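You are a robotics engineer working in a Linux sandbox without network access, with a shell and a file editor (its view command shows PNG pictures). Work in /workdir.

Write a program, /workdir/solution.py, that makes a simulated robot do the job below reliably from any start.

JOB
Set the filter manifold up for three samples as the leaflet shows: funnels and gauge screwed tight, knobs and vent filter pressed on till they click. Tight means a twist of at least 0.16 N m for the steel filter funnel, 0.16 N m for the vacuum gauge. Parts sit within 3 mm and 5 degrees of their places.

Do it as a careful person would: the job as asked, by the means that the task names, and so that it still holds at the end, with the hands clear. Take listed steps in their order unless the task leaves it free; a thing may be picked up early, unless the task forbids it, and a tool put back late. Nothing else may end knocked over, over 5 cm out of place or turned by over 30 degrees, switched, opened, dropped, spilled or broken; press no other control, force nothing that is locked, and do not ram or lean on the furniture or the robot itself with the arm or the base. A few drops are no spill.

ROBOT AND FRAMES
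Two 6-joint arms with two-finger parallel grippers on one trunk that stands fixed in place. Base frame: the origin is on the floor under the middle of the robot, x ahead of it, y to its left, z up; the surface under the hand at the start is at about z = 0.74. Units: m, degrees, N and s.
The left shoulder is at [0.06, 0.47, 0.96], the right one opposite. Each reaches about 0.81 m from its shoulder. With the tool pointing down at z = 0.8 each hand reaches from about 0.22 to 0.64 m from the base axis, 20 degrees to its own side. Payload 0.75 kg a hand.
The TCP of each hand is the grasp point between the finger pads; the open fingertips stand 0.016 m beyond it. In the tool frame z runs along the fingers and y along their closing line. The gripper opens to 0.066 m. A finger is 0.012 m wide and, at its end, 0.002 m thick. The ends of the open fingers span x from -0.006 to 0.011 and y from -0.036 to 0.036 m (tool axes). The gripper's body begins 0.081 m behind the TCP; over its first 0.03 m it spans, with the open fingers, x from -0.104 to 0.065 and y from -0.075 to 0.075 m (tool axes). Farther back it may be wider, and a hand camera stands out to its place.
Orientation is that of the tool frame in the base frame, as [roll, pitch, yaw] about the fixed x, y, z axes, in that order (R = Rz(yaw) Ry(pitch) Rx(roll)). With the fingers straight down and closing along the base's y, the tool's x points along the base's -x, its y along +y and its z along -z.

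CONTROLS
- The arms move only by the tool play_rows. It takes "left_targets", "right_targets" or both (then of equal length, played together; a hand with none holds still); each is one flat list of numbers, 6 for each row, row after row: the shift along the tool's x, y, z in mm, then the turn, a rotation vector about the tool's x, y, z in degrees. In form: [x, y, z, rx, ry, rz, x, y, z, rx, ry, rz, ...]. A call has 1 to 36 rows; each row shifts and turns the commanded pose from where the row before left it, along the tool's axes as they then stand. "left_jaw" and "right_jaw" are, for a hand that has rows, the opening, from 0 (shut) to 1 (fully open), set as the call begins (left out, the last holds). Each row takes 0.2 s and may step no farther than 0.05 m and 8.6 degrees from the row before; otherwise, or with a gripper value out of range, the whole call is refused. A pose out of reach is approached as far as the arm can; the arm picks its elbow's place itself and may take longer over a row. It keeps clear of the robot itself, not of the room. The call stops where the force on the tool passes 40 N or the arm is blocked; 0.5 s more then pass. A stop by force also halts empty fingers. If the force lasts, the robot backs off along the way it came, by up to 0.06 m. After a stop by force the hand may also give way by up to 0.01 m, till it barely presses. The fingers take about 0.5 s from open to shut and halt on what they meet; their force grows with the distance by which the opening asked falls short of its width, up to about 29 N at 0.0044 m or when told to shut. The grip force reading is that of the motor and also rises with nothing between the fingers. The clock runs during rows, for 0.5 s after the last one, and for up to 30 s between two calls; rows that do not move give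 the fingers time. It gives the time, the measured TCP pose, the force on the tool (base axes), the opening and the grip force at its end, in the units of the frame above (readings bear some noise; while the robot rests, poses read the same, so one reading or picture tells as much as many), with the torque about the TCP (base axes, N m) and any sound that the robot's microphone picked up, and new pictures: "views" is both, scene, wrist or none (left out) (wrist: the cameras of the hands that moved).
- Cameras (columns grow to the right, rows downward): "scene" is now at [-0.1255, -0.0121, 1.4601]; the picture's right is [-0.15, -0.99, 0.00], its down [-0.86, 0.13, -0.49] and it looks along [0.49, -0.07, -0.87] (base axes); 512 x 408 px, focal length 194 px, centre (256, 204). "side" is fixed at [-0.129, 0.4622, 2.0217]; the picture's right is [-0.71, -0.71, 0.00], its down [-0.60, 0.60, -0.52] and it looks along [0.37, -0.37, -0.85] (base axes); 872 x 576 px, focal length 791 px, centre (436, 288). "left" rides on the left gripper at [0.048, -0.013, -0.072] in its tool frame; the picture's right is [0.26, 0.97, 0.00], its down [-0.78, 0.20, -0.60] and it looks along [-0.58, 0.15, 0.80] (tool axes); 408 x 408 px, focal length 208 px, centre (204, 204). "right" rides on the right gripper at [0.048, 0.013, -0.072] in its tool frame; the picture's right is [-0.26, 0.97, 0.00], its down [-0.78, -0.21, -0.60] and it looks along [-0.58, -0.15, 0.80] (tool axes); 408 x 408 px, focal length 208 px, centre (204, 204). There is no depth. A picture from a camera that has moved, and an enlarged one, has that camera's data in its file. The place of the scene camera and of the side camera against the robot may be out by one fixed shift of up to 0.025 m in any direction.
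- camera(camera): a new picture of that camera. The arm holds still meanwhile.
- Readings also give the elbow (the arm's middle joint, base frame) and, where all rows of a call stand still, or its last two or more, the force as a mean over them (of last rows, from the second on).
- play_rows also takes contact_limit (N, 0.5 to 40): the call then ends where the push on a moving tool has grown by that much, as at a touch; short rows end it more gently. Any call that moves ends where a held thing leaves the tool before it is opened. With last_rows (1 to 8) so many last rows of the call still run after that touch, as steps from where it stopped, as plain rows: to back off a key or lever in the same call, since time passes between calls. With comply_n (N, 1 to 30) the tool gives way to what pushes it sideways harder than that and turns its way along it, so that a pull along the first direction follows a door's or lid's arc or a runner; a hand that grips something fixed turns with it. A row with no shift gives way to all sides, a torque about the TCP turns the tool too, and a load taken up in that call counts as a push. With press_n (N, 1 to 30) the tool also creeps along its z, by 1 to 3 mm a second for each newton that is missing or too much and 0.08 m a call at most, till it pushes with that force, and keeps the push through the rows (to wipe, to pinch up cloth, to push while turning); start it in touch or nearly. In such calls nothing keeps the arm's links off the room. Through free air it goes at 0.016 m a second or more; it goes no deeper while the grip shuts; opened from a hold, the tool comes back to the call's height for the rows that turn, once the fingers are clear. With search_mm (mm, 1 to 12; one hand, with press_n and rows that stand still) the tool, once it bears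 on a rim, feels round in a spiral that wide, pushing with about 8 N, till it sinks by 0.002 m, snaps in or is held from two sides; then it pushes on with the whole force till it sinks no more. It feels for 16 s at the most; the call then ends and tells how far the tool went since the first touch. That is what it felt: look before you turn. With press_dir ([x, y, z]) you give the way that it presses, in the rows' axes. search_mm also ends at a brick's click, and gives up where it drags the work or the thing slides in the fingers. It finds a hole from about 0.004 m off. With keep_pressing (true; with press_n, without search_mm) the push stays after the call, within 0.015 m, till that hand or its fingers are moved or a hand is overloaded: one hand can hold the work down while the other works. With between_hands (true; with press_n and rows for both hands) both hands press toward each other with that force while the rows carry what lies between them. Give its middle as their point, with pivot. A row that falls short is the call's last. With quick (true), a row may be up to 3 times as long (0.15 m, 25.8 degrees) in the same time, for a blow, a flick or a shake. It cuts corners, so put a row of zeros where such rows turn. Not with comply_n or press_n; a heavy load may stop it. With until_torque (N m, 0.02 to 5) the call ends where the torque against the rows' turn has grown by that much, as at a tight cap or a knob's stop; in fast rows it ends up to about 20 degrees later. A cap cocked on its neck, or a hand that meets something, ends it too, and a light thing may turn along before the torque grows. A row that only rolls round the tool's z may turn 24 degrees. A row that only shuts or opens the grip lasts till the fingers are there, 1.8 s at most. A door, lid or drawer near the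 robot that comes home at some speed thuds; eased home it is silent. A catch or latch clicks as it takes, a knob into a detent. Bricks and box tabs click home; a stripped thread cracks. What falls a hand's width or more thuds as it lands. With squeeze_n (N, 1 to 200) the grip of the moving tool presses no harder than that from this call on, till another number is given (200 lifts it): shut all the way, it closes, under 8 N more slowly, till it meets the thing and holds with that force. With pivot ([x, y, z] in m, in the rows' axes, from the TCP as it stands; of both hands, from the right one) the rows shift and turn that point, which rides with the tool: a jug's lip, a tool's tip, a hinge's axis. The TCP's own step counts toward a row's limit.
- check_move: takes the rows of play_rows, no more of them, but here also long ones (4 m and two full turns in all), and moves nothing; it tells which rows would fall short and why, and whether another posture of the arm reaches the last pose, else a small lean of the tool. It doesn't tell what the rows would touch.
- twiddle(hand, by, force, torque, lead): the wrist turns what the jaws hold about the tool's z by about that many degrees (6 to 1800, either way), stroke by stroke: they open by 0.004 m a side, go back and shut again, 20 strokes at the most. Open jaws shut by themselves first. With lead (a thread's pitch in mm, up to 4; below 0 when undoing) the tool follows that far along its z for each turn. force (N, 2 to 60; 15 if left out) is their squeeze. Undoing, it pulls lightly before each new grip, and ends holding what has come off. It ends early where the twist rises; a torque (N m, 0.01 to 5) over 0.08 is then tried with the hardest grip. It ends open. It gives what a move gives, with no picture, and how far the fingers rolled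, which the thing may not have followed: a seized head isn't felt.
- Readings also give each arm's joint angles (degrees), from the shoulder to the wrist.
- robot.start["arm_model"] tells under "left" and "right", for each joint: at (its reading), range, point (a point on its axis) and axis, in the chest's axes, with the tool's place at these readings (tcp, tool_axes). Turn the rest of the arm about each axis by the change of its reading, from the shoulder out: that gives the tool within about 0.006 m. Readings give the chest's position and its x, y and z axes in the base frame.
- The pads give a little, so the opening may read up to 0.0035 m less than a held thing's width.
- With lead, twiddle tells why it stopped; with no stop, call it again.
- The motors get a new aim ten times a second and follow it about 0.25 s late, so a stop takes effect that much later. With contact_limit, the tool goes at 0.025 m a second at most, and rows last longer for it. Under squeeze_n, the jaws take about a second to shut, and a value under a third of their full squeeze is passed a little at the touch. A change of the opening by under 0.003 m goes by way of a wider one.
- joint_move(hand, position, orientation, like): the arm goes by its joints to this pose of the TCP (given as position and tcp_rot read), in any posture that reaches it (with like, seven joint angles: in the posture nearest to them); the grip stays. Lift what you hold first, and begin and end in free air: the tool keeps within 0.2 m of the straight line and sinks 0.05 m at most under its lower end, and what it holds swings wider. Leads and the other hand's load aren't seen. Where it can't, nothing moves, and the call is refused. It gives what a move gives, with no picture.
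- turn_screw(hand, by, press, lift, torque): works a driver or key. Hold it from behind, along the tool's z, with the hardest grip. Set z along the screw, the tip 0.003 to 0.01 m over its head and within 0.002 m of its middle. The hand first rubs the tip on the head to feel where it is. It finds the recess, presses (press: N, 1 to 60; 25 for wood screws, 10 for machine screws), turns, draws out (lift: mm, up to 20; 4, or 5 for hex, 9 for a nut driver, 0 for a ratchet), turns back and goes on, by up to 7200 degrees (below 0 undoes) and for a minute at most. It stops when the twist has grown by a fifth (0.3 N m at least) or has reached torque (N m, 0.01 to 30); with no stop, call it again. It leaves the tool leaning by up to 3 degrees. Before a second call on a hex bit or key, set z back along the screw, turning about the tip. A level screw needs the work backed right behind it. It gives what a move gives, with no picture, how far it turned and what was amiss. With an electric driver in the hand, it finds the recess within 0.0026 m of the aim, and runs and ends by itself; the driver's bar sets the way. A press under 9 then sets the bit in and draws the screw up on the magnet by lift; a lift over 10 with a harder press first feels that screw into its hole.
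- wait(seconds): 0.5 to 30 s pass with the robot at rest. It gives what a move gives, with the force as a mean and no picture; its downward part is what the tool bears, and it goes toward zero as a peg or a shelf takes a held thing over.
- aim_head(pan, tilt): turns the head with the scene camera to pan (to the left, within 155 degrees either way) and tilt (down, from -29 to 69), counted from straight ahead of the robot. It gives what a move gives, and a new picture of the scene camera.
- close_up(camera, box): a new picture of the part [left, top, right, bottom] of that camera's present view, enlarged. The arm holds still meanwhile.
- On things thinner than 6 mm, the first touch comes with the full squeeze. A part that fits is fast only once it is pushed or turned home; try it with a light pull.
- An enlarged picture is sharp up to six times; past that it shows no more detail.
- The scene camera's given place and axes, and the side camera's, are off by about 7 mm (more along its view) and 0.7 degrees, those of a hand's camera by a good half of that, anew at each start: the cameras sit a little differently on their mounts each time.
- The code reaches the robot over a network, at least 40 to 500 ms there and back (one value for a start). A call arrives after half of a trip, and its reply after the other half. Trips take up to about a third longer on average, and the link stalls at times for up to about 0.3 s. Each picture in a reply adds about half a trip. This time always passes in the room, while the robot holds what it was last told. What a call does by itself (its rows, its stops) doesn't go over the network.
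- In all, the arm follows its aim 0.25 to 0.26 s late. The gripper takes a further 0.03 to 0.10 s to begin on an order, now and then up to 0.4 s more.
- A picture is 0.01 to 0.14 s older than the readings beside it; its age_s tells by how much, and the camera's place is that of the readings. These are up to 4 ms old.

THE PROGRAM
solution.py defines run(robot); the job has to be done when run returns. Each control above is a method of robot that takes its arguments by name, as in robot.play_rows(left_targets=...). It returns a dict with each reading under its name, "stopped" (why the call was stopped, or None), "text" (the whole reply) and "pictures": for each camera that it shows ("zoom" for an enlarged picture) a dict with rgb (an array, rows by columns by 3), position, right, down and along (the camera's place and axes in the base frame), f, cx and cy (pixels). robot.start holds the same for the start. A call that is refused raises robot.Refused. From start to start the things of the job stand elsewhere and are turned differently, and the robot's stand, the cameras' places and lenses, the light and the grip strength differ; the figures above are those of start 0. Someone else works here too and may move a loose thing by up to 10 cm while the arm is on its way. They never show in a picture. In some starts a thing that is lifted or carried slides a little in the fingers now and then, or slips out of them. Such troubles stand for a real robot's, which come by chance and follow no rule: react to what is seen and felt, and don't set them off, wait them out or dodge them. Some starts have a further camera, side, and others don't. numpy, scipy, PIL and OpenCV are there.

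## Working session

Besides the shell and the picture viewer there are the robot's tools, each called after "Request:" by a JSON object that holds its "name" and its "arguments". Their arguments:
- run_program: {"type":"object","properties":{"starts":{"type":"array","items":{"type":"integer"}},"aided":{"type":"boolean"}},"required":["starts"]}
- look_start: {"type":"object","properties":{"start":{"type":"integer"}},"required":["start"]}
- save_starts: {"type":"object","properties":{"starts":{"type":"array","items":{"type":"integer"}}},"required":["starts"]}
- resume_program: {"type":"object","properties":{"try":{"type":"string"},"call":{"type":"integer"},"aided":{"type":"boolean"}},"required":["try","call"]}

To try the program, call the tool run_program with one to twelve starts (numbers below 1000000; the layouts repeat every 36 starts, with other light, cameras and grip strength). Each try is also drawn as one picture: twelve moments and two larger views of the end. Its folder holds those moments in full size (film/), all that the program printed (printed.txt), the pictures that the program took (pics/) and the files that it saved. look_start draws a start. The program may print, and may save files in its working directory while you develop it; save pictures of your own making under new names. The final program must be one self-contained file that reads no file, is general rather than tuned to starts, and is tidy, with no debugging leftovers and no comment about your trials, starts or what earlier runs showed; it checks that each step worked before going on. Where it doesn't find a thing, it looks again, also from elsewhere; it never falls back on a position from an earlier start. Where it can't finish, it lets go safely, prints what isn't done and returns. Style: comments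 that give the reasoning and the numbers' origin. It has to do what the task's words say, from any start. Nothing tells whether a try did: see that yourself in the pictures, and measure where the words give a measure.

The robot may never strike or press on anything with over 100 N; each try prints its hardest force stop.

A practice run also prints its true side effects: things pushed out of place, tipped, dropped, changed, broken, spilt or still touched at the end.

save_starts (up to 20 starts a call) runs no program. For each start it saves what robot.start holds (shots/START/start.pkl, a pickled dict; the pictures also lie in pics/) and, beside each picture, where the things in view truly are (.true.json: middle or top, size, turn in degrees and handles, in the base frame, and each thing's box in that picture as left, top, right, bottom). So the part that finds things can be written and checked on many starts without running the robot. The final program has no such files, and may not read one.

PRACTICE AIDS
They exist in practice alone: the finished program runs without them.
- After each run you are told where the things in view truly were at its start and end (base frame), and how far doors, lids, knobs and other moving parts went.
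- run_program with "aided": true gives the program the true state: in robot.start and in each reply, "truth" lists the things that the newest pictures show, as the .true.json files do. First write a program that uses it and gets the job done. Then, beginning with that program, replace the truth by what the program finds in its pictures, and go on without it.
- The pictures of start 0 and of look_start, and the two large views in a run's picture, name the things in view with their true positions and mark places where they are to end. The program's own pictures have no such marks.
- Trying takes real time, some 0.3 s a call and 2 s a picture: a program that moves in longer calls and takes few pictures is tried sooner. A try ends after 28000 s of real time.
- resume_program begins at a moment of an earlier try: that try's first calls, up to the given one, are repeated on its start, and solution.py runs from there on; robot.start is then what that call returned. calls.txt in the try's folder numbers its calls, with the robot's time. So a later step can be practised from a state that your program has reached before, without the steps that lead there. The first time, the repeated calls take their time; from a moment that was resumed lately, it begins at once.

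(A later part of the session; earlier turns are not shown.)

```bash
cd /workdir && cat src/00_head.py src/10_geometry.py src/20_shapes.py src/30_vision.py
```

```text
"""Sets the filter manifold up for three samples, in the order of its leaflet.

The parts fit with about a millimetre to spare, while the hands truly lie several
millimetres and degrees from where they are read. So all fine work goes by sight:

* The scene camera finds the manifold and the loose parts, by colour and outline.
* Before each grip and each seat, models of the part, the load and the manifold are
  fitted to the edges in the hand camera's picture. The fits also teach each arm
  how its readings err.
* Knobs and vent filter are pressed till they click, gauge and funnels are turned
  till the twist rises, and each part is looked at on its seat before the next.
* If a part has been moved, has slipped or sits badly, the table is searched anew,
  what has fallen over is stood up, and the step is done again.

Lengths are in metres and angles in degrees, unless marked as mm. Poses are 4 x 4
matrices.
"""

from collections import Counter, namedtuple
from contextlib import suppress
from functools import cached_property
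from itertools import islice, product

import cv2
import numpy as np
from numpy.linalg import norm
from scipy.linalg import block_diag
from scipy.spatial import ConvexHull
from scipy.spatial.distance import cdist
from scipy.spatial.transform import Rotation


class Trouble(Exception):
    """A step did not work; it may be tried again."""


# --------------------------------------------------------------------------
# Poses
# --------------------------------------------------------------------------

MM = 0.001
X, Y, Z = np.eye(3)
HERE = np.eye(4)


def turn(axis, degrees):
    return cv2.Rodrigues(np.radians(degrees) * axis)[0]


def pose(position=(0, 0, 0), rotation=None):
    T = np.eye(4)
    T[:3, 3] = position
    if rotation is not None:
        T[:3, :3] = rotation
    return T


def inv(T):
    return pose(-T[:3, :3].T @ T[:3, 3], T[:3, :3].T)


def apply(T, points):
    return np.asarray(points) @ T[:3, :3].T + T[:3, 3]


def to_pose(step):
    """The pose of a step: three shifts (m) and a rotation vector (rad)."""
    return pose(step[:3], Rotation.from_rotvec(step[3:]).as_matrix())


def to_step(T):
    return np.r_[T[:3, 3], Rotation.from_matrix(T[:3, :3]).as_rotvec()]


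def raised(T, height):
    return pose(Z * height) @ T


def unit(v):
    return v / (np.linalg.norm(v, axis=-1, keepdims=True) + 1e-12)


def lean(T):
    """Degrees between the z axis of a pose and that of its frame."""
    return np.degrees(np.arccos(np.clip(T[2, 2], -1, 1)))


def swing(a, b):
    """The least rotation that takes direction a to direction b."""
    axis = np.cross(a, b)
    return turn(unit(axis), np.degrees(np.arctan2(norm(axis), a @ b)))


def levelled(T, height):
    """The pose set upright at a height."""
    return pose((*T[:2, 3], height), swing(T[:3, 2], Z) @ T[:3, :3])


def carry(T):
    """Maps a small step in the frame T to the same step in T's parent."""
    A = np.zeros((6, 6))
    A[:3, :3] = A[3:, 3:] = T[:3, :3]
    A[:3, 3:] = np.cross(T[:3, 3], T[:3, :3].T).T
    return A


def spread(mm, degrees, about=None):
    """Covariance of a small step, from its deviations along/about the axes."""
    s = np.r_[np.ones(3) * mm * MM, np.ones(3) * np.radians(degrees)]
    A = np.eye(6) if about is None else carry(about)
    return A @ np.diag(s ** 2) @ A.T


# --------------------------------------------------------------------------
# Shapes: what their edges look like from a point, and what they hide
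# --------------------------------------------------------------------------

class Turned:
    """A turned body. Its profile and its further circles (bores, steps) are
    lists of (radius, height) in mm; the profile runs from bottom to top."""

    def __init__(self, profile, circles=(), at=(0, 0, 0), axis=Z, ends=True):
        self.profile = np.array(profile) * MM
        self.circles = np.array((list(profile) if ends else []) + list(circles)) * MM
        self.frame = pose(np.array(at) * MM, swing(Z, axis))
        self.walls = [(a, b) for a, b in zip(self.profile, self.profile[1:]) if b[1] > a[1]]

    def edges(self, eye, gap):
        """Points on the circles and the two flanks, with their directions."""
        eye = apply(inv(self.frame), eye)
        points, ways = [], []
        for r, z in self.circles:
            a = np.linspace(0, 2 * np.pi, max(10, int(2 * np.pi * r / gap)), endpoint=False)
            points.append(np.c_[r * np.cos(a), r * np.sin(a), z + 0 * a])
            ways.append(np.c_[-np.sin(a), np.cos(a), 0 * a])
        for (r0, z0), (r1, z1) in self.walls:
            graze = (r0 + (r1 - r0) * (eye[2] - z0) / (z1 - z0)) / (norm(eye[:2]) + 1e-9)
            if abs(graze) < 0.95:
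                for side in (-1, 1):
                    a = np.arctan2(eye[1], eye[0]) + side * np.arccos(graze)
                    out = np.array([np.cos(a), np.sin(a), 0])
                    p, w = along_line(out * r0 + Z * z0, out * r1 + Z * z1, gap)
                    points.append(p)
                    ways.append(w)
        if not points:
            return np.zeros((0, 3)), np.zeros((0, 3))
        return apply(self.frame, np.vstack(points)), np.vstack(ways) @ self.frame[:3, :3].T

    def hides(self, eye, points, margin):
        """Which sight lines pass through the body, grown by the margin."""
        back = inv(self.frame)
        eye = apply(back, eye)
        d = apply(back, points) - eye
        dz = np.where(abs(d[:, 2]) < 1e-9, 1e-9, d[:, 2])
        hidden = np.zeros(len(d), bool)
        bottom, top = self.profile[0, 1], self.profile[-1, 1]
        for (r0, z0), (r1, z1) in self.walls:
            low = z0 - (margin if z0 == bottom else -0.05 * MM)
            high = z1 + (margin if z1 == top else -0.05 * MM)
            ta, tb = (low - eye[2]) / dz, (high - eye[2]) / dz
            t0, t1 = np.maximum(np.minimum(ta, tb), 0), np.minimum(np.maximum(ta, tb), 1)
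            slope = (r1 - r0) / (z1 - z0)
            r = r0 + margin + slope * (eye[2] - z0)
            # Inside the wall's cone, a t^2 + 2 b t + c is below zero.
            a = d[:, 0] ** 2 + d[:, 1] ** 2 - (slope * dz) ** 2
            b = d[:, :2] @ eye[:2] - r * slope * dz
            c = eye[:2] @ eye[:2] - r * r
            for t in (t0, t1, np.clip(-b / np.maximum(a, 1e-12), t0, t1)):
                hidden |= (t0 < t1) & (a * t * t + 2 * b * t + c < 0)
        return hidden


class Block:
    """The convex hull of some corners (mm); lines names the pairs of corners
    whose edges show well."""

    def __init__(self, corners, lines=()):
        self.corners = np.array(corners) * MM
        self.lines = lines
        self.faces = np.unique(ConvexHull(self.corners).equations.round(6), axis=0)

    def edges(self, eye, gap):
        parts = [along_line(self.corners[i], self.corners[j], gap) for i, j in self.lines]
        parts.append((np.zeros((0, 3)), np.zeros((0, 3))))
        return np.vstack([p for p, _ in parts]), np.vstack([w for _, w in parts])

    def hides(self, eye, points, margin):
        outside = self.faces[:, :3] @ eye + self.faces[:, 3] - margin
        rate = (points - eye) @ self.faces[:, :3].T
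        t = -outside / np.where(abs(rate) < 1e-12, 1e-12, rate)
        return np.where(rate < 0, t, 0).max(1, initial=0) < np.where(rate >= 0, t, 1).min(1, initial=1)


def along_line(a, b, gap):
    n = int(norm(b - a) / gap)
    t = (np.arange(n)[:, None] + 0.5) / max(n, 1)
    return a + t * (b - a), np.tile(unit(b - a), (n, 1))


def hidden_by(things, eye, points, margin):
    """things is a list of (shape, pose); a shape is a list of bodies."""
    hidden = np.zeros(len(points), bool)
    for shape, T in things:
        back = inv(T)
        own_eye, own = apply(back, eye), apply(back, points)
        for body in shape:
            hidden |= body.hides(own_eye, own, margin)
    return hidden


def visible_edges(things, eye, gap):
    points, ways = [], []
    for shape, T in things:
        for body in shape:
            p, w = body.edges(apply(inv(T), eye), gap)
            points.append(apply(T, p))
            ways.append(w @ T[:3, :3].T)
    points, ways = np.vstack(points), np.vstack(ways)
    # Shrunk a little, so that no body hides its own outline.
    seen = ~hidden_by(things, eye, points, -0.15 * MM)
    return points[seen], ways[seen]


# --------------------------------------------------------------------------
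# Fitting shapes to the edges in a picture
# --------------------------------------------------------------------------

# Bounds on red less green and on blue less green, both over the brightness, and
# on the brightness: wide enough for shade, glare and a colour cast.
COLOURS = {
    "yellow": ((-0.12, -1, 70), (0.3, -0.13, 255)),
    "red": ((0.3, -0.2, 60), (1, 0.15, 255)),
    "green": ((-1, -1, 40), (-0.2, -0.1, 255)),
    "white": ((-0.1, -0.12, 150), (0.1, 0.1, 255)),
    "grey": ((-0.1, -0.1, 80), (0.15, 0.09, 235)),
    "black": ((-0.2, -0.12, 0), (0.15, 0.18, 105)),
    "steel": ((-0.3, -0.12, 85), (0.1, 0.19, 255)),
    "table": ((-0.3, 0.17, 45), (-0.02, 0.5, 255)),
}


class View:
    """A picture with its pinhole model and its colour gradients."""

    def __init__(self, picture):
        self.rgb = np.asarray(picture["rgb"])
        self.f = picture["f"]
        # Pixel centres lie half a pixel inside the corner that cx, cy count from.
        self.centre = np.array([picture["cx"], picture["cy"]]) - 0.5
        self.size = np.array(self.rgb.shape[1::-1])
        axes = np.c_[picture["right"], picture["down"], picture["along"]]
        self.told = pose(picture["position"], Rotation.from_matrix(axes).as_matrix())
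        # The square root gives edges in the shade as much say as those in the glare.
        tone = cv2.GaussianBlur(np.sqrt(self.rgb.astype(np.float32) + 10), (0, 0), 0.8)
        self.gx = cv2.Scharr(tone, cv2.CV_32F, 1, 0) / 32
        self.gy = cv2.Scharr(tone, cv2.CV_32F, 0, 1) / 32
        self.power = (self.gx ** 2 + self.gy ** 2).sum(2)
        # Most pixels are on no edge, so the median gradient is the grain.
        self.faint = max(0.2, 2.5 * float(np.sqrt(np.median(self.power))))

    @cached_property
    def colours(self):
        """For each colour, a picture that is 1 where it shows and 0 elsewhere."""
        r, g, b = cv2.split(cv2.GaussianBlur(self.rgb.astype(np.float32), (0, 0), 0.7))
        bright = np.maximum(r, np.maximum(g, b)).clip(0, 255)
        shade = np.dstack([(r - g) / (bright + 20), (b - g) / (bright + 20), bright])
        found = {name: cv2.inRange(shade, *bounds) / np.float32(255) for name, bounds in COLOURS.items()}
        # Glare may bleach a knob's top. A dark spot in the yellow is the bore in its underside.
        patch = np.ones((11, 11))
        yellow = np.where(g > 248, cv2.dilate(found["yellow"], patch, iterations=2), found["yellow"])
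        found["yellow"] = yellow * (bright > 0.85 * cv2.morphologyEx(bright, cv2.MORPH_CLOSE, patch))
        return found | {"not " + name: 1 - found[name] for name in ("table", "green")}

    def project(self, points):
        return points[..., :2] / np.maximum(points[..., 2:], 1e-3) * self.f + self.centre

    def ray(self, pixel):
        return np.r_[(np.asarray(pixel) - self.centre) / self.f, 1]

    def shows(self, pixels, border=2):
        return np.all((pixels > border) & (pixels < self.size - 1 - border), axis=-1)

    def trace(self, T, points, ways):
        """Pixels of edge points at the pose T, and the edges' normals there."""
        at = self.project(apply(T, points))
        way = unit(self.project(apply(T, points + ways * 1e-4)) - at)
        return at, np.c_[-way[:, 1], way[:, 0]]

    def edge_offsets(self, at, normals, reach):
        """How far along each normal the likeliest edge lies; nan for none."""
        steps = np.arange(-reach - 1, reach + 1.01, 0.5)
        grid = at[:, None] + normals[:, None] * steps[:, None]
        gx, gy = sample(self.gx, grid), sample(self.gy, grid)
        nx, ny = normals[:, 0, None, None], normals[:, 1, None, None]
        across = norm(gx * nx + gy * ny, axis=2)
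        along = norm(gy * nx - gx * ny, axis=2)[:, 2:-2]
        mid = across[:, 2:-2]
        peak = ((mid >= across[:, 1:-3]) & (mid > across[:, 3:-1])
                & (mid > self.faint) & (along < 0.6 * mid))
        worth = peak * mid / (mid + 2 * self.faint) * np.exp(-(steps[2:-2] / reach) ** 2)
        i, k = np.arange(len(at)), worth.argmax(1) + 2
        a, b, c = across[i, k - 2], across[i, k], across[i, k + 2]
        fine = np.clip(0.5 * (c - a) / np.maximum(2 * b - a - c, 1e-6), -0.5, 0.5)
        return np.where(peak.any(1), steps[k] + fine, np.nan)

    @cached_property
    def field(self):
        """Edge directions as doubled angles, so that dark-to-light and
        light-to-dark count alike: polished steel shows both."""
        scale = 1 / (self.power + (2 * self.faint) ** 2)
        field = np.dstack([(self.gx ** 2 - self.gy ** 2).sum(2) * scale,
                           2 * (self.gx * self.gy).sum(2) * scale])
        # Less its surroundings: the broad sheen along a tube is no edge.
        return cv2.GaussianBlur(field, (0, 0), 1.2) - 0.8 * cv2.GaussianBlur(field, (0, 0), 5)

    def shift_scores(self, at, normals, reach):
        """How well the points lie on like edges, for each shift within reach."""
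        pad = cv2.split(cv2.copyMakeBorder(self.field, *[reach] * 4, cv2.BORDER_CONSTANT))
        n = 2 * reach + 1
        score = np.zeros((n, n), np.float32)
        inside = self.shows(at)
        for (u, v), (x, y) in zip(np.rint(at[inside]).astype(int), normals[inside].tolist()):
            score += pad[0][v:v + n, u:u + n] * (x * x - y * y)
            score += pad[1][v:v + n, u:u + n] * (2 * x * y)
        return score / len(at)


def sample(image, pixels):
    return cv2.remap(image, pixels.astype(np.float32), None, cv2.INTER_LINEAR,
                     borderMode=cv2.BORDER_REPLICATE)


def peaks(score, apart, count):
    """The highest local maxima, as ((column, row), value)."""
    rows, cols = np.nonzero(score == cv2.dilate(score, np.ones((2 * apart + 1,) * 2, np.uint8)))
    order = np.argsort(-score[rows, cols])[:count]
    return [(np.array([cols[i], rows[i]]), float(score[rows[i], cols[i]])) for i in order]


# T: the things' frame in the camera's; cov: its covariance in the things'
# frame; share: the part of their visible edges that was found; count: how many
# edge points that is; surprise: deviations between the guess and the fit.
Fit = namedtuple("Fit", "T cov share count surprise")


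def outline(view, things, T, screens=(), pixels=3.0):
    """Edge points of the things that the view should show, pixels apart.
    screens are other things, posed in the camera's frame, that may be in the way."""
    eye = inv(T)[:3, 3]
    near = min(norm(apply(P, body.frame[:3, 3]) - eye) if isinstance(body, Turned)
               else norm(apply(P, body.corners[0]) - eye)
               for shape, P in things for body in shape)
    points, ways = visible_edges(things, eye, max(0.5 * MM, pixels * near / view.f))
    ahead = apply(T, points)
    keep = (ahead[:, 2] > 0.015) & view.shows(view.project(ahead))
    keep[keep] = ~hidden_by(screens, np.zeros(3), ahead[keep], 1.2 * MM)
    return points[keep], ways[keep]


def refine(view, points, ways, T, guess, cov, reaches):
    """Gauss-Newton on the distances to the nearest edges, held by the guess."""
    hold = np.linalg.inv(cov)
    # Neighbouring points err alike, so that a whole outline is worth about 40
    # independent readings of 0.35 px.
    worth = min(1.0, 40 / len(points)) / 0.35 ** 2
    for reach in reaches:
        at, normals = view.trace(T, points, ways)
        miss = view.edge_offsets(at, normals, reach)
        found = np.isfinite(miss)
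        miss, p, n = miss[found], points[found], normals[found]
        c = apply(T, p)
        push = np.c_[n, -(n * c[:, :2]).sum(1) / c[:, 2]] * (view.f / c[:, 2:]) @ T[:3, :3]
        J = np.c_[push, np.cross(p, push)]
        off = to_step(inv(guess) @ T)
        step = np.zeros(6)
        for _ in range(4):
            w = worth / (1 + ((miss - J @ step) / (0.4 * reach)) ** 2) ** 2
            info = hold + J.T @ (J * w[:, None])
            step = np.linalg.solve(info, J.T @ (w * miss) - hold @ off)
        T = T @ to_pose(step)
    count = int((abs(miss - J @ step) < 0.8).sum())
    off = to_step(inv(guess) @ T)
    return Fit(T, np.linalg.inv(info), count / len(points), count, np.sqrt(off @ hold @ off))


def fit(view, things, guess, cov, screens=(), tries=0):
    """The pose near the guess at which the things' edges lie on the picture's.
    With tries, so many poses drawn from the covariance are slid over the picture
    first, and the best of them compete."""
    nothing = Fit(guess, cov, 0.0, 0, 0.0)
    points, ways = outline(view, things, guess, screens, 5.0)
    if len(points) < 8:
        return nothing
    starts = [guess]
    if tries:
        middle = points.mean(0)
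        at = view.project(apply(guess, middle))
        J = np.array([view.project(apply(guess @ to_pose(e * 1e-5), middle)) - at
                      for e in np.eye(6)]).T / 1e-5
        scatter = J @ cov @ J.T
        reach = int(np.clip(3 * np.sqrt(scatter.diagonal().max()), 6, 60))
        # A shift in the picture is made by the step that the covariance finds cheapest.
        gain = cov @ J.T @ np.linalg.inv(scatter)
        draws = np.random.default_rng(0).standard_normal((tries, 6)) @ np.linalg.cholesky(cov).T
        draws[0] = 0
        slid = []
        for step in draws - draws @ (gain @ J).T:
            score = view.shift_scores(*view.trace(guess @ to_pose(step), points, ways), reach)
            slid += [(value, guess @ to_pose(step + gain @ (spot - reach)))
                     for spot, value in peaks(score, 4, 2)]
        starts += [T for _, T in sorted(slid, key=lambda s: -s[0])[:2 + tries // 6]]
    rough = [refine(view, points, ways, T, guess, cov, (6, 5, 4, 3, 2.5)) for T in starts]
    best = max(rough, key=lambda r: r.share - 0.002 * r.surprise ** 2)
    points, ways = outline(view, things, best.T, screens)
    if len(points) < 8:
        return nothing
    return refine(view, points, ways, best.T, guess, cov, (4, 3, 2.5, 2, 2))
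```

```bash
cd /workdir && cat src/40_things.py src/45_finding.py
```

```text
# --------------------------------------------------------------------------
# The things of the job. Sizes (mm) are measured on their outlines in close-ups.
# --------------------------------------------------------------------------

# From the robot's description; the shoulder is the left one, and the reach leaves the elbow a little bent.
TABLE = 0.74
SHOULDER = np.array([0.06, 0.47, 0.96])
REACH = 0.78
FULLY_OPEN = 0.066


class Kind:
    """A kind of part, with its origin in the middle of its underside.

    tip: how high the fingertips stand when they hold it; width: the grip there.
    band: the height at which the fingers hold it when they come from the side.
    paint: rings (radius, height, colour) by which it is told from the others.
    sure: the score from which a sighting of it standing leaves no doubt.
    falls: the tilts at which it may lie once it has fallen; a flat part leans on a neighbour.
    fixing: "laid", "pressed" or "screwed"; turns: the length of its thread.
    """

    def __init__(self, name, profile, circles=(), *, tip, width, band, paint,
                 sure=0.38, falls=(15, 30, 50), fixing="laid", turns=0):
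        self.name, self.tip, self.width, self.band = name, tip * MM, width * MM, band * MM
        self.paint, self.sure, self.falls, self.fixing, self.turns = paint, sure, falls, fixing, turns
        self.shape = [Turned(profile, circles)]
        self.radius, self.height = np.max(profile, 0) * MM
        self.middle, self.extent = Z * self.height / 2, np.hypot(self.radius, self.height / 2)

    def resting(self, place, tilt, heading):
        """Its pose with its middle over a place on the table and its top tilted to that heading."""
        R = turn(Z, heading) @ turn(Y, tilt)
        lowest = (self.shape[0].profile @ R[2, ::2]).min()
        return pose((*(place - R @ self.middle)[:2], TABLE - lowest), R)


# From afar a knob on its side looks much like one that stands, hence its high bar.
KNOB = Kind("valve knob", [(11.3, 0), (11.7, 17.5)], [(4, 0)],
            tip=3, width=24, band=9, paint=[(2, 18, "yellow"), (8, 18, "yellow")],
            sure=0.8, falls=(90, 180), fixing="pressed")
GAUGE = Kind("vacuum gauge", [(7, 0), (7, 14), (21.8, 14), (21.8, 29.6), (19.2, 31.2)],
             tip=7, width=44, band=21, paint=[(8, 31.2, "white"), (16, 31.2, "white"), (21.8, 25, "black")],
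             falls=(52, 90, 180), fixing="screwed", turns=3)
VENT = Kind("vent filter", [(7.6, 0), (7.6, 12), (16, 12), (16, 20), (3.6, 20), (3.6, 28)],
            tip=7, width=32, band=16, paint=[(7, 20, "white"), (13, 20, "white")],
            falls=(57, 90, 147), fixing="pressed")
SUPPORT = Kind("filter support", [(22, 0), (22, 9), (18, 9), (18, 12), (16.75, 13)],
               tip=1.5, width=44, band=5, paint=[(5, 13, "grey"), (14, 13, "grey"), (20.3, 10, "not green")])
HOLDER = Kind("membrane holder", [(22, 0), (22, 11)], [(18.6, 11)],
              tip=2.5, width=44, band=6, paint=[(20.3, 11, "green"), (9, 11, "white")])
RING = Kind("seal ring", [(17.5, 0), (17.5, 3.9), (22, 3.9), (22, 11)], [(13.7, 11)],
            tip=5, width=44, band=8, paint=[(16, 11, "red"), (20, 11, "red")])
FUNNEL = Kind("funnel", [(28.5, 0), (28.5, 17.3), (28.3, 38.2), (22.4, 43.7), (28, 79), (28, 92)],
              [(25.1, 92)], tip=68, width=56, band=28, paint=[(16, 92, "black"), (28.5, 8, "black")],
              falls=(90,), fixing="screwed", turns=2)
LID = Kind("funnel lid", [(22, 0), (22, 5), (28, 5), (28, 8.3), (7.35, 10.4), (8.3, 24.5), (7.1, 26)],
           tip=13, width=16, band=19, paint=[(4, 26, "black"), (17, 9.5, "steel")])

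# The manifold's origin is on the table under its middle station; its valves
# point to -x and its hose nipple to -y.
STATIONS = (95, 0, -95)
DISC_TOP, VALVE_X, VALVE_TOP, PORT_Y, PORT_TOP = 66, -56, 40, 163, 58


def manifold_shape():
    """A tube with a disc and a valve at each station, and a port and a foot at each end."""
    shape = [Turned([(15, -187), (15, 187)], at=(0, 0, 30), axis=Y, ends=False)]
    for y in STATIONS:
        disc = [(23.7, -15.5), (23.7, 0), (7, 0)]
        shape += [Turned(disc + [(7, 4.1), (6, 5.1)], disc + [(3.8, 5.1)], (0, y, DISC_TOP), ends=False),
                  Turned([(11, -24), (11, 0), (4, 0), (4, 8.6)], at=(VALVE_X, y, VALVE_TOP)),
                  Turned([(5.6, VALVE_X), (5.6, 0)], at=(0, y, 31.5), axis=X, ends=False)]
    foot = [(-68, 4), (-68, 15.4), (-22, 51.5), (22, 51.5), (68, 15.4), (68, 4)]
    lines = [(k + i, k + (i + 1) % 6) for k in (0, 6) for i in range(6)] + [(i, i + 6) for i in range(6)]
    for side, radius, height in ((1, 3.1, 9), (-1, 4, 7)):
        port = [(10, -27.5), (10, 0), (radius, 0), (radius, height)]
        shape += [Turned(port, at=(0, side * PORT_Y, PORT_TOP)),
                  Block([(x, side * y, z) for y in (187, 202.4) for x, z in foot], lines)]
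    return shape


MANIFOLD = manifold_shape()


def fingers(opening):
    """The two wedge-shaped fingers in the tool frame, each with its wider root."""
    wedge = [(9.14, 0, 16.25), (-0.91, 0, 16), (8.86, 2.17, 16.25), (-25.96, 6.8, -55),
             (20.46, 25.52, -40), (20.09, 5.36, -40), (-25.96, 20, -55)]
    root = [(x, y, z) for y in (6.5, 28) for x, z in ((20, -40), (27, -48), (27, -56), (-26, -56))]
    out = Y * (opening / MM / 2 + 0.23)
    return [Block((corners + out) * (1, side, 1), lines) for side in (1, -1)
            for corners, lines in ((wedge, [(0, 1), (1, 3), (2, 4), (0, 5)]), (root, []))]


# --------------------------------------------------------------------------
# Finding things on the table, in any camera's picture
# --------------------------------------------------------------------------

# score: from 0 to 1; pose and camera: in the base frame.
Sighting = namedtuple("Sighting", "score kind pose view camera")


def sliding(mm, degrees=0.01):
    """Covariance of a thing that stands level at a known height."""
    return spread((mm, mm, 0.3), (0.1, 0.1, degrees))


def lying(kind, T, mm):
    """Covariance of a fallen part, whose tilt and heading are in doubt as well."""
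    return spread((mm, mm, 1), 4, pose(kind.middle, T[:3, :3].T))


def circle(radius, height, count=24):
    a = np.linspace(0, 2 * np.pi, count, endpoint=False)
    return np.c_[radius * np.cos(a), radius * np.sin(a), np.full(count, height)]


def on_table(view, camera, pixel):
    """Where a pixel's ray meets the table; one near the horizon just ends far off."""
    way = camera[:3, :3] @ view.ray(pixel)
    return camera[:3, 3] + way * (TABLE - camera[2, 3]) / min(way[2], -0.2)


def likely_places(view, camera, around, rings, count=5):
    """Where the table, seen from above, has these rings of colour with blue so far around."""
    cell = 2.5 * MM
    corners = np.array([on_table(view, camera, view.size * (u, v))[:2] for u in (0, 1) for v in (0, 1)])
    # Only what is both in the picture and in front of the arms.
    low, high = np.maximum(corners.min(0), (0.1, -1.0)), np.minimum(corners.max(0), (0.8, 0.6))
    if np.any(high - low < 0.05):
        return []
    grid = np.dstack(np.meshgrid(*[np.arange(a, b, cell) for a, b in zip(low, high)], TABLE))

    def share(radius, height, colour):
        at = view.project(apply(inv(camera), grid + Z * height))
        n = int(radius / cell) + 1
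        kernel = np.maximum(1 - abs(np.hypot(*np.mgrid[-n:n + 1, -n:n + 1]) - radius / cell), 0)
        return cv2.filter2D(sample(view.colours[colour], at) * view.shows(at), -1, kernel / kernel.sum())

    score = np.sqrt(share(around + 8 * MM, 0, "table").clip(0))
    for radius, height, colour in rings:
        # Of a ring on the side wall, less than half is ever in sight.
        most = 0.4 if radius * MM >= around else 1
        score *= np.minimum(share(radius * MM, height * MM, colour) / most, 1)
    return [grid[row, col] for (col, row), value in peaks(score, 5, count) if value > 0.06]


def paint_share(view, kind, T, screens):
    """How much of its least well matched colour a part at T shows; none if its first is hidden."""
    shares = []
    for radius, height, colour in kind.paint:
        points = circle(radius * MM, height * MM)
        points = apply(T, points[~hidden_by([(kind.shape, HERE)], inv(T)[:3, 3], points, -0.3 * MM)])
        at = view.project(points)
        at = at[view.shows(at) & ~hidden_by(screens, np.zeros(3), points, MM)]
        if len(at) >= 6:
            shares.append(sample(view.colours[colour], at[None]).mean())
        elif not shares:
            return 0.0
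    return min(shares)


def outline_score(view, kind, f, screens):
    """How well a fit's edges match; a part that is half hidden can't score in full.
    Nor can a likeness in the leaflet or off the table, which has little blue around it."""
    whole = len(visible_edges([(kind.shape, HERE)], inv(f.T)[:3, 3], 3 * norm(f.T[:3, 3]) / view.f)[0])
    middle = apply(f.T, kind.middle)
    halo = apply(pose(middle, swing(Z, unit(middle))), circle(kind.extent + 4 * MM, 0))
    at = view.project(halo)
    open_view = view.shows(at) & ~hidden_by(screens, np.zeros(3), 2 * halo, MM)
    blue = (sample(view.colours["table"], at[None]) * open_view).sum() / max(open_view.sum(), 1)
    return np.sqrt(f.share * f.count / whole) * min(1, blue / 0.6)


def standing(view, camera, kinds, known):
    """All that may be a part of these kinds standing on the table.
    known: the things, with their poses, whose places are known already."""
    screens = [(shape, inv(camera) @ T) for shape, T in known]
    for kind in kinds:
        for place in likely_places(view, camera, kind.radius, kind.paint):
            guess = inv(camera) @ pose(place)
            if paint_share(view, kind, guess, screens):
                f = fit(view, [(kind.shape, HERE)], guess, sliding(4), screens, tries=1)
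                score = outline_score(view, kind, f, screens) * np.sqrt(paint_share(view, kind, f.T, screens))
                yield Sighting(score, kind, levelled(camera @ f.T, TABLE), view, camera)


def covered(view, screens):
    """A picture that is 1 where the screens are, and 0 elsewhere; every fourth pixel is traced."""
    u, v = np.meshgrid(*[np.arange(1.5, size, 4) for size in view.size])
    rays = np.c_[(np.c_[u.ravel(), v.ravel()] - view.centre) / view.f, np.ones(u.size)]
    hidden = hidden_by(screens, np.zeros(3), 2 * rays, 3 * MM)
    return cv2.resize(np.float32(hidden).reshape(u.shape), view.size)


def match_blot(view, camera, kind, T, reach, ground):
    """Slides a part at T over the table till it covers none of the ground and some
    of its own colour, and has ground just around it: (how well, pose)."""
    eye = apply(inv(T), camera[:3, 3])
    skin = np.vstack([circle(r, z, 12) for r, z in kind.shape[0].profile]) - kind.middle
    inside, outside = kind.middle + 0.8 * skin, kind.middle + 1.25 * skin
    outside = outside[~hidden_by([(kind.shape, HERE)], eye, 2 * outside - eye, MM)]
    steps = np.linspace(-reach, reach, 15 if reach else 1)
    shifts = np.array(list(product(steps, steps, [0])))
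    inside, outside = [view.project(apply(inv(camera), apply(T, points) + shifts[:, None]))
                       for points in (inside, outside)]
    own = np.minimum(5 * sample(view.colours[kind.paint[-1][2]], inside).mean(1), 1)
    score = own * (1 - sample(ground, inside).mean(1)) * sample(ground, outside).mean(1)
    return score.max(), pose(shifts[score >= score.max() - 0.01].mean(0)) @ T


def fallen(view, camera, kinds, known, edge):
    """All that may be a part of these kinds lying tipped over. Each blot that is on the
    table, in reach and no known thing is tried in all the ways in which they can lie."""
    screens = [(shape, inv(camera) @ T) for shape, T in known]
    taken = covered(view, screens)
    ground = np.maximum(view.colours["table"], taken)

    def possible(place):
        return place[0] > edge and norm(abs(place) - SHOULDER) < REACH

    for kind in kinds:
        size = min(kind.radius, kind.height / 2) / MM
        blot = [(0.3 * size, size, "not table"), (0.8 * size, size, "not table")]
        lies = [(tilt, heading) for tilt in kind.falls
                for heading in (range(0, 360, 15) if tilt < 180 else [0])]
        for place in likely_places(view, camera, kind.extent, blot, count=60):
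            at = view.project(apply(inv(camera), place + Z * size * MM))
            # A blot's middle may be 2 cm off its part's.
            if sample(taken, at[None, None]) or not possible(place + 0.02 * X):
                continue
            rough = [match_blot(view, camera, kind, kind.resting(place, *lie), 0.8 * kind.extent, ground)
                     for lie in lies]
            least = max(0.3, 0.8 * max(match for match, _ in rough))
            for T in (T for match, T in rough if match > least):
                f = fit(view, [(kind.shape, HERE)], inv(camera) @ T, lying(kind, T, 4), screens, tries=5)
                # Steel mirrors the blue, so that even a true match may be no better than 0.6.
                # In a tie with a standing part, that one is the likelier.
                match, _ = match_blot(view, camera, kind, camera @ f.T, 0, ground)
                score = 0.95 * outline_score(view, kind, f, screens) * np.sqrt(min(1, match / 0.6))
                if possible(apply(camera @ f.T, kind.middle)):
                    yield Sighting(score, kind, camera @ f.T, view, camera)


def best_sightings(found, wanted, known):
    """Takes the best of the sightings that don't contradict one another;
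    wanted tells how many of each kind."""
    taken = []
    for s in sorted(found, key=lambda s: -s.score):
        # A part in plain sight scores 0.5 or more, a chance likeness seldom 0.3.
        if s.score < 0.3 or sum(t.kind is s.kind for t in taken) >= wanted[s.kind]:
            continue
        others = known + [(t.kind.shape, t.pose) for t in taken]
        screens = [(shape, inv(s.camera) @ T) for shape, T in others]
        middles = [T[:3, 3] for _, T in known] + [apply(t.pose, t.kind.middle) for t in taken]
        apart = norm((middles - apply(s.pose, s.kind.middle))[:, :2], axis=1).min() > s.kind.radius + 8 * MM
        if apart and (lean(s.pose) > 1 or paint_share(s.view, s.kind, inv(s.camera) @ s.pose, screens)):
            taken.append(s)
    return taken


def find_manifold(views, assembly, askew):
    """The manifold's pose, turned by so many degrees at most, and the scene camera's, corrected
    so that the manifold stands level on the table; None if no picture shows it."""
    rough = []
    # Its outline is slid 60 pixels each way from each of twelve points of each picture.
    for view, u, v in product(views, (0.3, 0.5, 0.7), (0.15, 0.38, 0.62, 0.85)):
        middle = view.size * (u, v)
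        guess = inv(view.told) @ pose(on_table(view, view.told, middle))
        points, ways = outline(view, assembly, guess, pixels=10)
        for yaw in range(-askew, askew + 1, 3):
            score = view.shift_scores(*view.trace(guess @ pose(rotation=turn(Z, yaw)), points, ways), 60)
            (spot, value), = peaks(score, 4, 1)
            place = on_table(view, view.told, middle + spot - 60)
            rough.append((value * len(points), view, pose(place, turn(Z, yaw))))
    fits = []
    for _, view, T in sorted(rough, key=lambda r: -r[0])[:5]:
        guess = inv(view.told) @ T
        # The camera's stated errors, and those of the rough search.
        cov = spread(15, 0.7, inv(guess)) + sliding(15, 2)
        fits.append(fit(view, assembly, guess, cov, tries=40))
    best = max(fits, key=lambda f: f.count * f.share)
    if best.share < 0.55:
        return None
    level = levelled(views[0].told @ best.T, TABLE)
    return level, level @ inv(best.T)
```

```bash
cd /workdir && cat src/50_arm.py src/60_bench.py
```

```text
# --------------------------------------------------------------------------
# The arms
# --------------------------------------------------------------------------

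# From robot.start["arm_model"]. Joints: base turn, shoulder, elbow, forearm
# roll, wrist bend, tool roll. Poses here count from the shoulder.
UPPER_ARM, FOREARM, HAND = np.array([0.05955, 0, 0.3]), 0.3, 0.1997
JOINT_RANGE = np.array([(-120, -100, 27, -80, 14, -165), (120, 69.3, 172, 80, 122, 165)])
DOWN = np.diag([-1.0, 1, -1])
FLANGE = turn(Y, -90) @ DOWN


def forward(q):
    R = turn(Z, q[0]) @ turn(Y, q[1])
    elbow = R @ UPPER_ARM
    R = R @ turn(Y, q[2] - 90)
    wrist = elbow + R[:, 0] * FOREARM
    R = R @ turn(X, q[3]) @ turn(Y, q[4]) @ turn(X, q[5])
    return pose(wrist + R[:, 0] * HAND, R @ FLANGE)


def inverse(T):
    """The elbow-up joints for a pose. Out of reach, the arm comes out stretched,
    which is beyond JOINT_RANGE."""
    wrist = T[:3, 3] - HAND * T[:3, 2]
    a, d = norm(UPPER_ARM), norm(wrist)
    base, rise, crook, upper, lower = np.degrees([
        np.arctan2(wrist[1], wrist[0]), np.arcsin(wrist[2] / d), np.arcsin(UPPER_ARM[2] / a),
        np.arccos(min(1, (a * a + d * d - FOREARM ** 2) / (2 * a * d))),
        np.arccos(min(1, (FOREARM ** 2 + d * d - a * a) / (2 * FOREARM * d)))])
    shoulder, slope = crook - rise - upper, lower - rise
    R = (turn(Z, base) @ turn(Y, slope)).T @ T[:3, :3] @ FLANGE.T
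    hand = np.arctan2(R[1, 0], -R[2, 0]), np.arccos(R[0, 0].clip(-1, 1)), np.arctan2(R[0, 1], R[0, 2])
    return np.r_[base, shoulder, slope + 90 - shoulder, np.degrees(hand)]


def in_range(q):
    return bool(np.all((q >= JOINT_RANGE[0]) & (q <= JOINT_RANGE[1])))


def row_length(a, b):
    """The step between two postures, as a share of what a row may hold (50 mm, 0.15 rad)."""
    step = to_step(inv(forward(a)) @ forward(b))
    return max(norm(step[:3]) / 0.05, norm(step[3:]) / 0.15)


def row_ends(length):
    """The shares of a way, so many full rows long, at which its rows end. They
    start gently and die away, so that no joint coasts beyond where it is led."""
    left, step = [0.0], 0.012
    while left[-1] < length or len(left) < 2:
        left.append(left[-1] + step)
        step = min(2.2 * step, 1, max(0.2, 0.55 * (length - left[-1])))
    return 1 - np.array(left[-2::-1]) / left[-1]


class Arm:
    """One arm: where its tool truly is, and how to get it to a true pose."""

    # What the joints' offsets leave unexplained; it changes with the posture.
    SLACK = spread(1.0, 0.25)

    def __init__(self, robot, side):
        self.robot, self.side = robot, side
        self.sign = 1 if side == "left" else -1
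        self.shoulder = SHOULDER * (1, self.sign, 1)
        # Drawn in and turned aside, out of the scene camera's view of the table.
        self.parked = np.array([8 if side == "left" else -45, -18, 121, 0, 77, 0])
        # The camera's stated place on the hand, till find_camera knows better.
        self.mount = pose((0.0483, -self.sign * 0.0128, -0.072),
                          turn(Z, self.sign * 165.18) @ turn(Y, 36.64) @ turn(Z, -90))
        # A Kalman filter learns from the hand camera how the readings err: the
        # shoulder's shift against the scene camera's frame (m), an offset for
        # each joint (degrees), and the slack. The doubts begin as wide as the stated errors.
        self.errors = np.zeros(15)
        self.cov = block_diag(np.diag(np.square([0.018, 0.018, 0.005, 0.8, 1, 1, 3, 3, 3])), self.SLACK)
        # What moves have taught about sag and play, beyond the usual values.
        self.more_sag, self.more_play = np.zeros(6), np.zeros(6)
        self.load = None  # the part in the fingers,
        self.held = None  # its pose in the tool frame,
        self.grip = None  # and the grip by which it was taken
        self.q, self.last_view, self.heard = None, None, ""
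        self.note(robot.start)
        self.lose_aim()

    # ---- Readings and what they truly mean

    def note(self, reply):
        self.reply = reply
        self.heard += str(reply.get("heard", ""))
        rotation = Rotation.from_euler("xyz", reply[self.side + "_tcp_rot"], degrees=True).as_matrix()
        q = inverse(pose(reply[self.side + "_position"] - self.shoulder, rotation))
        if self.q is not None:
            # What was learnt of the slack fades over some 60 degrees of joint travel.
            kept = np.exp(-norm(q - self.q) / 60)
            fade = np.r_[np.ones(9), np.full(6, kept)]
            self.errors *= fade
            self.cov *= np.outer(fade, fade)
            self.cov[9:, 9:] += (1 - kept ** 2) * self.SLACK
        self.q = q
        self.opening = reply[self.side + "_grip_width"]

    def true_pose(self, q, errors=None):
        errors = self.errors if errors is None else errors
        return pose(self.shoulder + errors[:3]) @ forward(q + errors[3:9]) @ to_pose(errors[9:])

    def joints(self, T):
        T = pose(-self.shoulder - self.errors[:3]) @ T @ inv(to_pose(self.errors[9:]))
        return inverse(T) - self.errors[3:9]

    @property
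    def tool(self):
        return self.true_pose(self.q)

    @property
    def camera(self):
        return self.tool @ self.mount

    @property
    def twist(self):
        """The torque that resists a clockwise turn, seen from above."""
        return -np.dot(self.reply[self.side + "_ft_torque"], self.tool[:3, 2])

    @property
    def click(self):
        """The last sound of a snap fit: "snap" as it takes, "pop" as it comes loose."""
        sounds = [word for word in ("snap", "pop") if word in self.heard]
        return max(sounds, key=self.heard.rfind, default=None)

    # ---- Looking

    def view(self):
        self.last_view = View(self.robot.camera(camera=self.side)["pictures"][self.side])
        return self.last_view

    def find_camera(self, views):
        """Finds how the camera sits on the hand, from where it sees the fingers. Their
        long edges also fit from 7 mm too near or too far, so several distances compete."""
        guesses = [self.mount @ pose(Z * back * MM) for back in (-12, -4, 4, 12)]
        fits = [fit(view, [(fingers(self.opening), HERE)], inv(T), spread(4, 0.3, T), tries=120)
                for view, T in product(views, guesses)]
        best = max(fits, key=lambda f: f.share)
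        if best.share < 0.65:
            raise Trouble(f"the {self.side} camera does not show the fingers")
        self.mount = inv(best.T)

    def screens(self, things):
        """The fingers, their load and these things, in the camera's frame."""
        own = [(fingers(self.opening), HERE)] + ([(self.load.kind.shape, self.held)] if self.load else [])
        hand, world = inv(self.mount), inv(self.camera)
        return [(shape, hand @ T) for shape, T in own] + [(shape, world @ T) for shape, T in things]

    def sway(self, T):
        """How each of the filter's errors seems to move a thing at T."""
        back = inv(self.tool)
        steps = [to_step(back @ self.true_pose(self.q, self.errors + 1e-5 * e)) for e in np.eye(15)]
        return -carry(inv(back @ T)) @ np.transpose(steps) / 1e-5

    def sight(self, view, things, T, doubt, others, tries):
        """Fits things that are believed at T, give or take the covariance doubt."""
        J = self.sway(T)
        cov = J @ self.cov @ J.T + doubt
        return fit(view, things, inv(self.camera) @ T, cov, self.screens(others), tries)

    def learn(self, f, T, doubt):
        """Takes the arm's share of what a sighting showed; gives the things' new pose."""
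        J = self.sway(T)
        before = J @ self.cov @ J.T + doubt
        gain = self.cov @ J.T @ np.linalg.inv(before)
        self.errors = self.errors + gain @ to_step(inv(T) @ self.camera @ f.T)
        self.cov = self.cov - gain @ (before - f.cov) @ gain.T
        self.cov = (self.cov + self.cov.T) / 2
        return self.camera @ f.T

    # ---- Moving

    def sag(self, q):
        """Degrees by which the joints hang beyond their aim; the shoulder's grows with the reach."""
        return self.more_sag + (0, 2.35 * norm(forward(q)[:2, 3]), 0.5, 0, 0, 0)

    def play(self, q):
        """Degrees by which friction stops the joints short of where they would hang."""
        return self.more_play + (0.22, 1.45 * norm(forward(q)[:2, 3]), 0.48, 0.12, 0.15, 0.25)

    def lose_aim(self):
        """Assumes the aim under which the joints would rest where they are."""
        self.aim, self.aim_known = self.q - self.sag(self.q), False

    def set_aim(self, q):
        """Rows count from the pose last commanded, which no reading tells and a
        stop changes. A joint move to a pose close by makes it known again."""
        T = forward(q)
        # The readings count seven joints, of which the third is idle, and mirror the left arm's.
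        like = np.insert(q * (-self.sign, 1, 1, -self.sign, 1, -self.sign), 2, 0)
        self.note(self.robot.joint_move(
            hand=self.side, position=(T[:3, 3] + self.shoulder).tolist(), like=like.tolist(),
            orientation=Rotation.from_matrix(T[:3, :3]).as_euler("xyz", degrees=True).tolist()))
        self.aim, self.aim_known = q, True

    def rows(self, aims, opening=None, **options):
        """Plays one row to each of these joint aims; tells whether all were played."""
        if opening is not None:
            options[self.side + "_jaw"] = min(1.0, opening / FULLY_OPEN)
        # A row that is too long is split.
        aims = [q for a, b in zip([self.aim, *aims], aims)
                for q in np.linspace(a, b, 2 + int(row_length(a, b) / 0.97))[1:]]
        for first in range(0, len(aims), 36):
            some = list(aims[first:first + 36])
            poses = [forward(q) for q in [self.aim] + some]
            steps = np.array([to_step(inv(a) @ b) for a, b in zip(poses, poses[1:])])
            targets = np.c_[steps[:, :3] / MM, np.degrees(steps[:, 3:])]
            options[self.side + "_targets"] = targets.ravel().tolist()
            self.note(self.robot.play_rows(**options))
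            self.aim = some[-1]
            if self.reply["stopped"] or "out of reach" in self.reply["text"]:
                self.lose_aim()
                return False
        return True

    def leads(self, stops):
        """The aims that lead the joints to these stops, each from ahead by its
        play, after one that takes the play up; and the ways that they last pull."""
        if not self.aim_known:
            self.relax()
        pull, aims = np.zeros(6), []
        for before, q in zip([self.q, *stops], stops):
            pull = np.clip(pull + (q - before) / 0.03, -1, 1)
            if not aims:
                aims.append(before - self.sag(before) + pull * self.play(before))
            aims.append(q - self.sag(q) + pull * self.play(q))
        return aims, pull

    def follow(self, path, free=True, **options):
        """Follows a path of joints at three quarters of full speed."""
        path = np.vstack([self.q, path])
        way = np.cumsum([0] + [row_length(a, b) / 0.75 for a, b in zip(path, path[1:])])
        ends = row_ends(way[-1]) * way[-1]
        aims, pull = self.leads(np.transpose([np.interp(ends, way, joint) for joint in path.T]))
        if not self.rows(aims, **options):
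            raise Trouble(f"the {self.side} hand was stopped: {self.reply['stopped'] or 'out of reach'}")
        if free:
            # In free air the miss corrects sag and play, but only in part, since friction scatters.
            miss = np.clip(self.q - path[-1], -1, 1)
            self.more_sag = np.clip(self.more_sag + 0.45 * miss * abs(pull), -2, 2)
            self.more_play = np.clip(self.more_play - 0.12 * miss * pull, -0.12, 0.4)

    def line(self, goal, start=None):
        """The joints along the straight way to a pose."""
        start = self.tool if start is None else start
        step = to_step(inv(start) @ goal)
        count = 1 + int(max(norm(step[:3]) / 0.008, norm(step[3:]) / 0.07))
        return [self.joints(start @ to_pose(step * (i + 1) / count)) for i in range(count)]

    def move(self, goal, **options):
        self.follow(self.line(goal), **options)

    def steer(self, goal, within, free=True):
        """Friction makes small moves miss by a millimetre or so; this goes on till
        the miss is within so many mm, sideways and in height, or the tool bears on something."""
        # In free air a stretched arm can hunt to and fro by 4 mm, so later tries settle for less.
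        for leeway in (1, 1, 1, 1.4, 1.8, 2.2, 2.6) if free else (1, 1, 1, 1):
            self.move(goal, free=free)
            miss = (self.tool - goal)[:3, 3] / MM / leeway
            # Friction alone reads up to 15 N.
            borne = miss[2] > 0 and self.reply[self.side + "_wrist_force"][2] > 20
            if borne or (norm(miss[:2]) < within[0] and abs(miss[2]) < within[1]):
                break

    def press(self, newtons, rows):
        """Pushes straight down, then eases off to the aim that would just have led the tool there.
        Eased off any more, the arm may pull by 4 N, which opens a snap fit."""
        self.rows([self.aim] * rows, press_n=newtons, press_dir=(-self.tool[2, :3]).tolist())
        aims, _ = self.leads([self.joints(raised(self.tool, -0.5 * MM))])
        self.set_aim(aims[0])

    def relax(self):
        """Takes all push and twist off the tool."""
        self.lose_aim()
        self.set_aim(self.aim)

    def jaws(self, opening, squeeze=200):
        """Still rows cover the gripper's delay and its travel, which is slower under a limit."""
        if not self.aim_known:
            self.relax()
        self.rows([self.aim] * (3 if squeeze == 200 else 5), opening, squeeze_n=squeeze)

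    def grips(self, kind):
        """The pads give, so that the opening reads some 1.5 mm under the width."""
        return abs(self.opening + 1.5 * MM - kind.width) < 4 * MM


# --------------------------------------------------------------------------
# What stands where
# --------------------------------------------------------------------------

class Part:
    def __init__(self, kind, T):
        self.kind, self.pose = kind, T

    @property
    def fallen(self):
        return lean(self.pose) > 10


def bulk(kind, T):
    """Points on the cylinder around a part at T."""
    return apply(T, np.vstack([circle(kind.radius, z, 10) for z in (0, kind.height / 2, kind.height)]))


# pose: in the manifold's frame; entry: how far above it the part first meets
# what takes it; thread: how far above it the part rests before it is turned.
Seat = namedtuple("Seat", "kind pose entry thread")


def seats(kind, x, ys, z, entry, thread=0):
    return [Seat(kind, pose(np.array([x, y, z]) * MM), entry * MM, thread * MM) for y in ys]


# In the order of the leaflet's steps. The heights (mm) follow from the profiles: support,
# holder and ring nest by 4, and the funnel's nut reaches down over them onto the disc.
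SEATS = (seats(KNOB, VALVE_X, STATIONS, VALVE_TOP, entry=9.5)
         + seats(GAUGE, 0, [PORT_Y], PORT_TOP, entry=10, thread=4)
         + seats(VENT, 0, [-PORT_Y], PORT_TOP, entry=8)
         + seats(SUPPORT, 0, STATIONS, DISC_TOP, entry=5.5)
         + seats(HOLDER, 0, STATIONS, DISC_TOP + 9, entry=4)
         + seats(RING, 0, STATIONS, DISC_TOP + 16, entry=4)
         + seats(FUNNEL, 0, STATIONS, DISC_TOP - 8, entry=35, thread=6)
         + seats(LID, 0, STATIONS, DISC_TOP + 78, entry=6))

WALL_TOP = TABLE + 0.27  # of the leaflet, the tallest thing on the table


class Bench:
    """The table's contents, in the base frame as the scene camera sees it."""

    def __init__(self, robot):
        self.robot = robot
        self.overview = None  # the scene camera's whole picture,
        self.camera = None  # and its corrected pose
        self.manifold = None
        self.edge = None  # the x at which the table comes into sight
        self.walls = np.zeros((0, 2))
        self.loose, self.filled = [], []  # the parts still to fit, and the seats that are done
        self.unchecked = None  # the loose part that is on the next seat already
        self.looks, self.found = [], []  # the pictures of the latest search, and the sightings in them

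    def place(self, seat):
        return self.manifold @ seat.pose

    def assembly(self):
        """The manifold and what is on it, in its own frame."""
        return [(MANIFOLD, HERE)] + [(seat.kind.shape, seat.pose) for seat in self.filled]

    def fixed_things(self):
        return [(shape, self.manifold @ T) for shape, T in self.assembly()]

    def loose_things(self, but=None):
        return [(part.kind.shape, part.pose) for part in self.loose if part is not but]

    # ---- The scene camera

    def close_up(self, corners):
        at = self.overview.project(apply(inv(self.overview.told), corners))
        box = np.r_[np.maximum(at.min(0), 0), np.minimum(at.max(0), self.overview.size)]
        return View(self.robot.close_up(camera="scene", box=box.astype(int).tolist())["pictures"]["zoom"])

    def close_ups(self):
        """Three near and three far close-ups that cover the arms' reach, at about a pixel a millimetre."""
        return [self.close_up(list(product((x, x + 0.3), (y, y + 0.46), (TABLE, TABLE + 0.06))))
                for x in (0.15, 0.45) for y in (0.02, -0.44, -0.9)]

    def locate(self):
        """Finds the manifold and all around it. Each further look turns the head
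        anew and allows the manifold to lie more askew to the table's edge."""
        for pan, tilt, askew in ((-15, 55, 12), (-25, 48, 45), (-5, 62, 180)):
            self.overview = View(self.robot.aim_head(pan=pan, tilt=tilt)["pictures"]["scene"])
            views = self.close_ups()
            if found := find_manifold(views, self.assembly(), askew):
                self.manifold, self.camera = found
                self.scan(views, self.camera)
                self.take_stock()
                self.edge, self.walls = self.find_edge(), self.find_walls(views[3:])
                return
        raise Trouble("the manifold is not in sight")

    def follow_manifold(self, views):
        """Finds the manifold anew if these close-ups no longer show it where it stood."""
        guess = inv(self.camera) @ self.manifold
        fits = [fit(view, self.assembly(), guess, sliding(3, 1), tries=6) for view in views]
        if max(fits, key=lambda f: f.count).share < 0.5:
            if found := find_manifold(views, self.assembly(), 45):
                self.manifold = levelled(self.camera @ inv(found[1]) @ found[0], TABLE)

    def find_edge(self):
        """The nearest line across the table that is mostly blue."""
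        grid = np.dstack(np.meshgrid(np.arange(0.1, 0.5, 5 * MM), np.linspace(-0.3, 0.3, 30), TABLE))
        blue = sample(self.overview.colours["table"], self.overview.project(apply(inv(self.camera), grid)))
        return grid[0, np.argmax(blue.mean(0) > 0.5), 0]

    def find_walls(self, views):
        """The outlines of the large pale things behind the manifold: leaflet, bottles, box.
        Cast onto the table, an outline encloses the ground that its thing stands on."""
        points = [np.zeros((0, 3))]
        for view in views:
            # Closing the mask wipes out the print.
            pale = cv2.morphologyEx(np.uint8(view.rgb.min(2) > 150), cv2.MORPH_CLOSE, np.ones((7, 7)))
            for contour in cv2.findContours(pale, cv2.RETR_EXTERNAL, cv2.CHAIN_APPROX_NONE)[0]:
                if cv2.contourArea(contour) > 800:
                    points.append([on_table(view, self.camera, pixel) for pixel in contour[::8, 0]])
        points = np.vstack(points)
        points = points[(points[:, 0] > self.manifold[0, 3] + 0.12) & (points[:, 0] < REACH + 0.14)]
        ours = hidden_by(self.fixed_things() + self.loose_things(), self.camera[:3, 3], points, 6 * MM)
        return np.unique(points[~ours, :2].round(2), axis=0)

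    # ---- The loose parts

    def wanted(self):
        """How many parts of each kind should be on the table."""
        return Counter(seat.kind for seat in SEATS[len(self.filled) + bool(self.unchecked):])

    def scan(self, views, camera, in_front=()):
        """Adds what these pictures show standing on the table to the sightings."""
        known = [*self.fixed_things(), *in_front]
        for view in views:
            self.looks.append((view, camera, known))
            self.found += standing(view, camera, self.wanted(), known)

    def best(self):
        return best_sightings(self.found, self.wanted(), self.fixed_things())

    def take_stock(self):
        """Makes the best sightings the loose parts; tells which are not seen for sure."""
        best = self.best()
        self.loose = [Part(s.kind, s.pose) for s in best] + ([self.unchecked] if self.unchecked else [])
        return self.wanted() - Counter(s.kind for s in best if s.score > s.kind.sure)

    def find_fallen(self):
        """What stands in none of the pictures may lie in one."""
        missing = self.take_stock()
        upright = [(s.kind.shape, s.pose) for s in self.best() if s.score > s.kind.sure]
        for view, camera, known in self.looks if missing else ():
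            # The robot's own plate can hide the table's first few centimetres.
            self.found += fallen(view, camera, missing, known + upright, self.edge - 0.025)
        self.take_stock()

    def posts(self, but=None):
        """All that is in the way, as upright cylinders: x, y, radius, top."""
        # The manifold's tube, feet, ports, discs and valves (mm).
        own = [(0, y, 16, 46) for y in range(-215, 200, 20)]
        own += [(x, y, 11, min(52, 76 - 0.8 * abs(x))) for y in (-195, 195) for x in range(-60, 61, 20)]
        own += [(0, y, 11, PORT_TOP + 10) for y in (-PORT_Y, PORT_Y)]
        own += [(0, y, 24, DISC_TOP + 3) for y in STATIONS]
        own += [(VALVE_X, y, 12, VALVE_TOP + 10) for y in STATIONS]
        own = np.array(own) * MM
        tops, radii = [apply(self.manifold, own[:, [0, 1, 3]])], [own[:, 2]]
        parts = [Part(seat.kind, self.place(seat)) for seat in self.filled]
        for part in parts + [part for part in self.loose if part is not but]:
            top = bulk(part.kind, part.pose)[:, 2].max()
            for share in (0.2, 0.5, 0.8) if part.fallen else (0.5,):
                tops.append([(*apply(part.pose, Z * share * part.kind.height)[:2], top)])
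                radii.append([part.kind.radius])
        tops.append(np.c_[self.walls, np.full(len(self.walls), WALL_TOP)])
        radii.append(np.full(len(self.walls), 5 * MM))
        tops = np.vstack(tops)
        return np.c_[tops[:, :2], np.concatenate(radii), tops[:, 2]]
```

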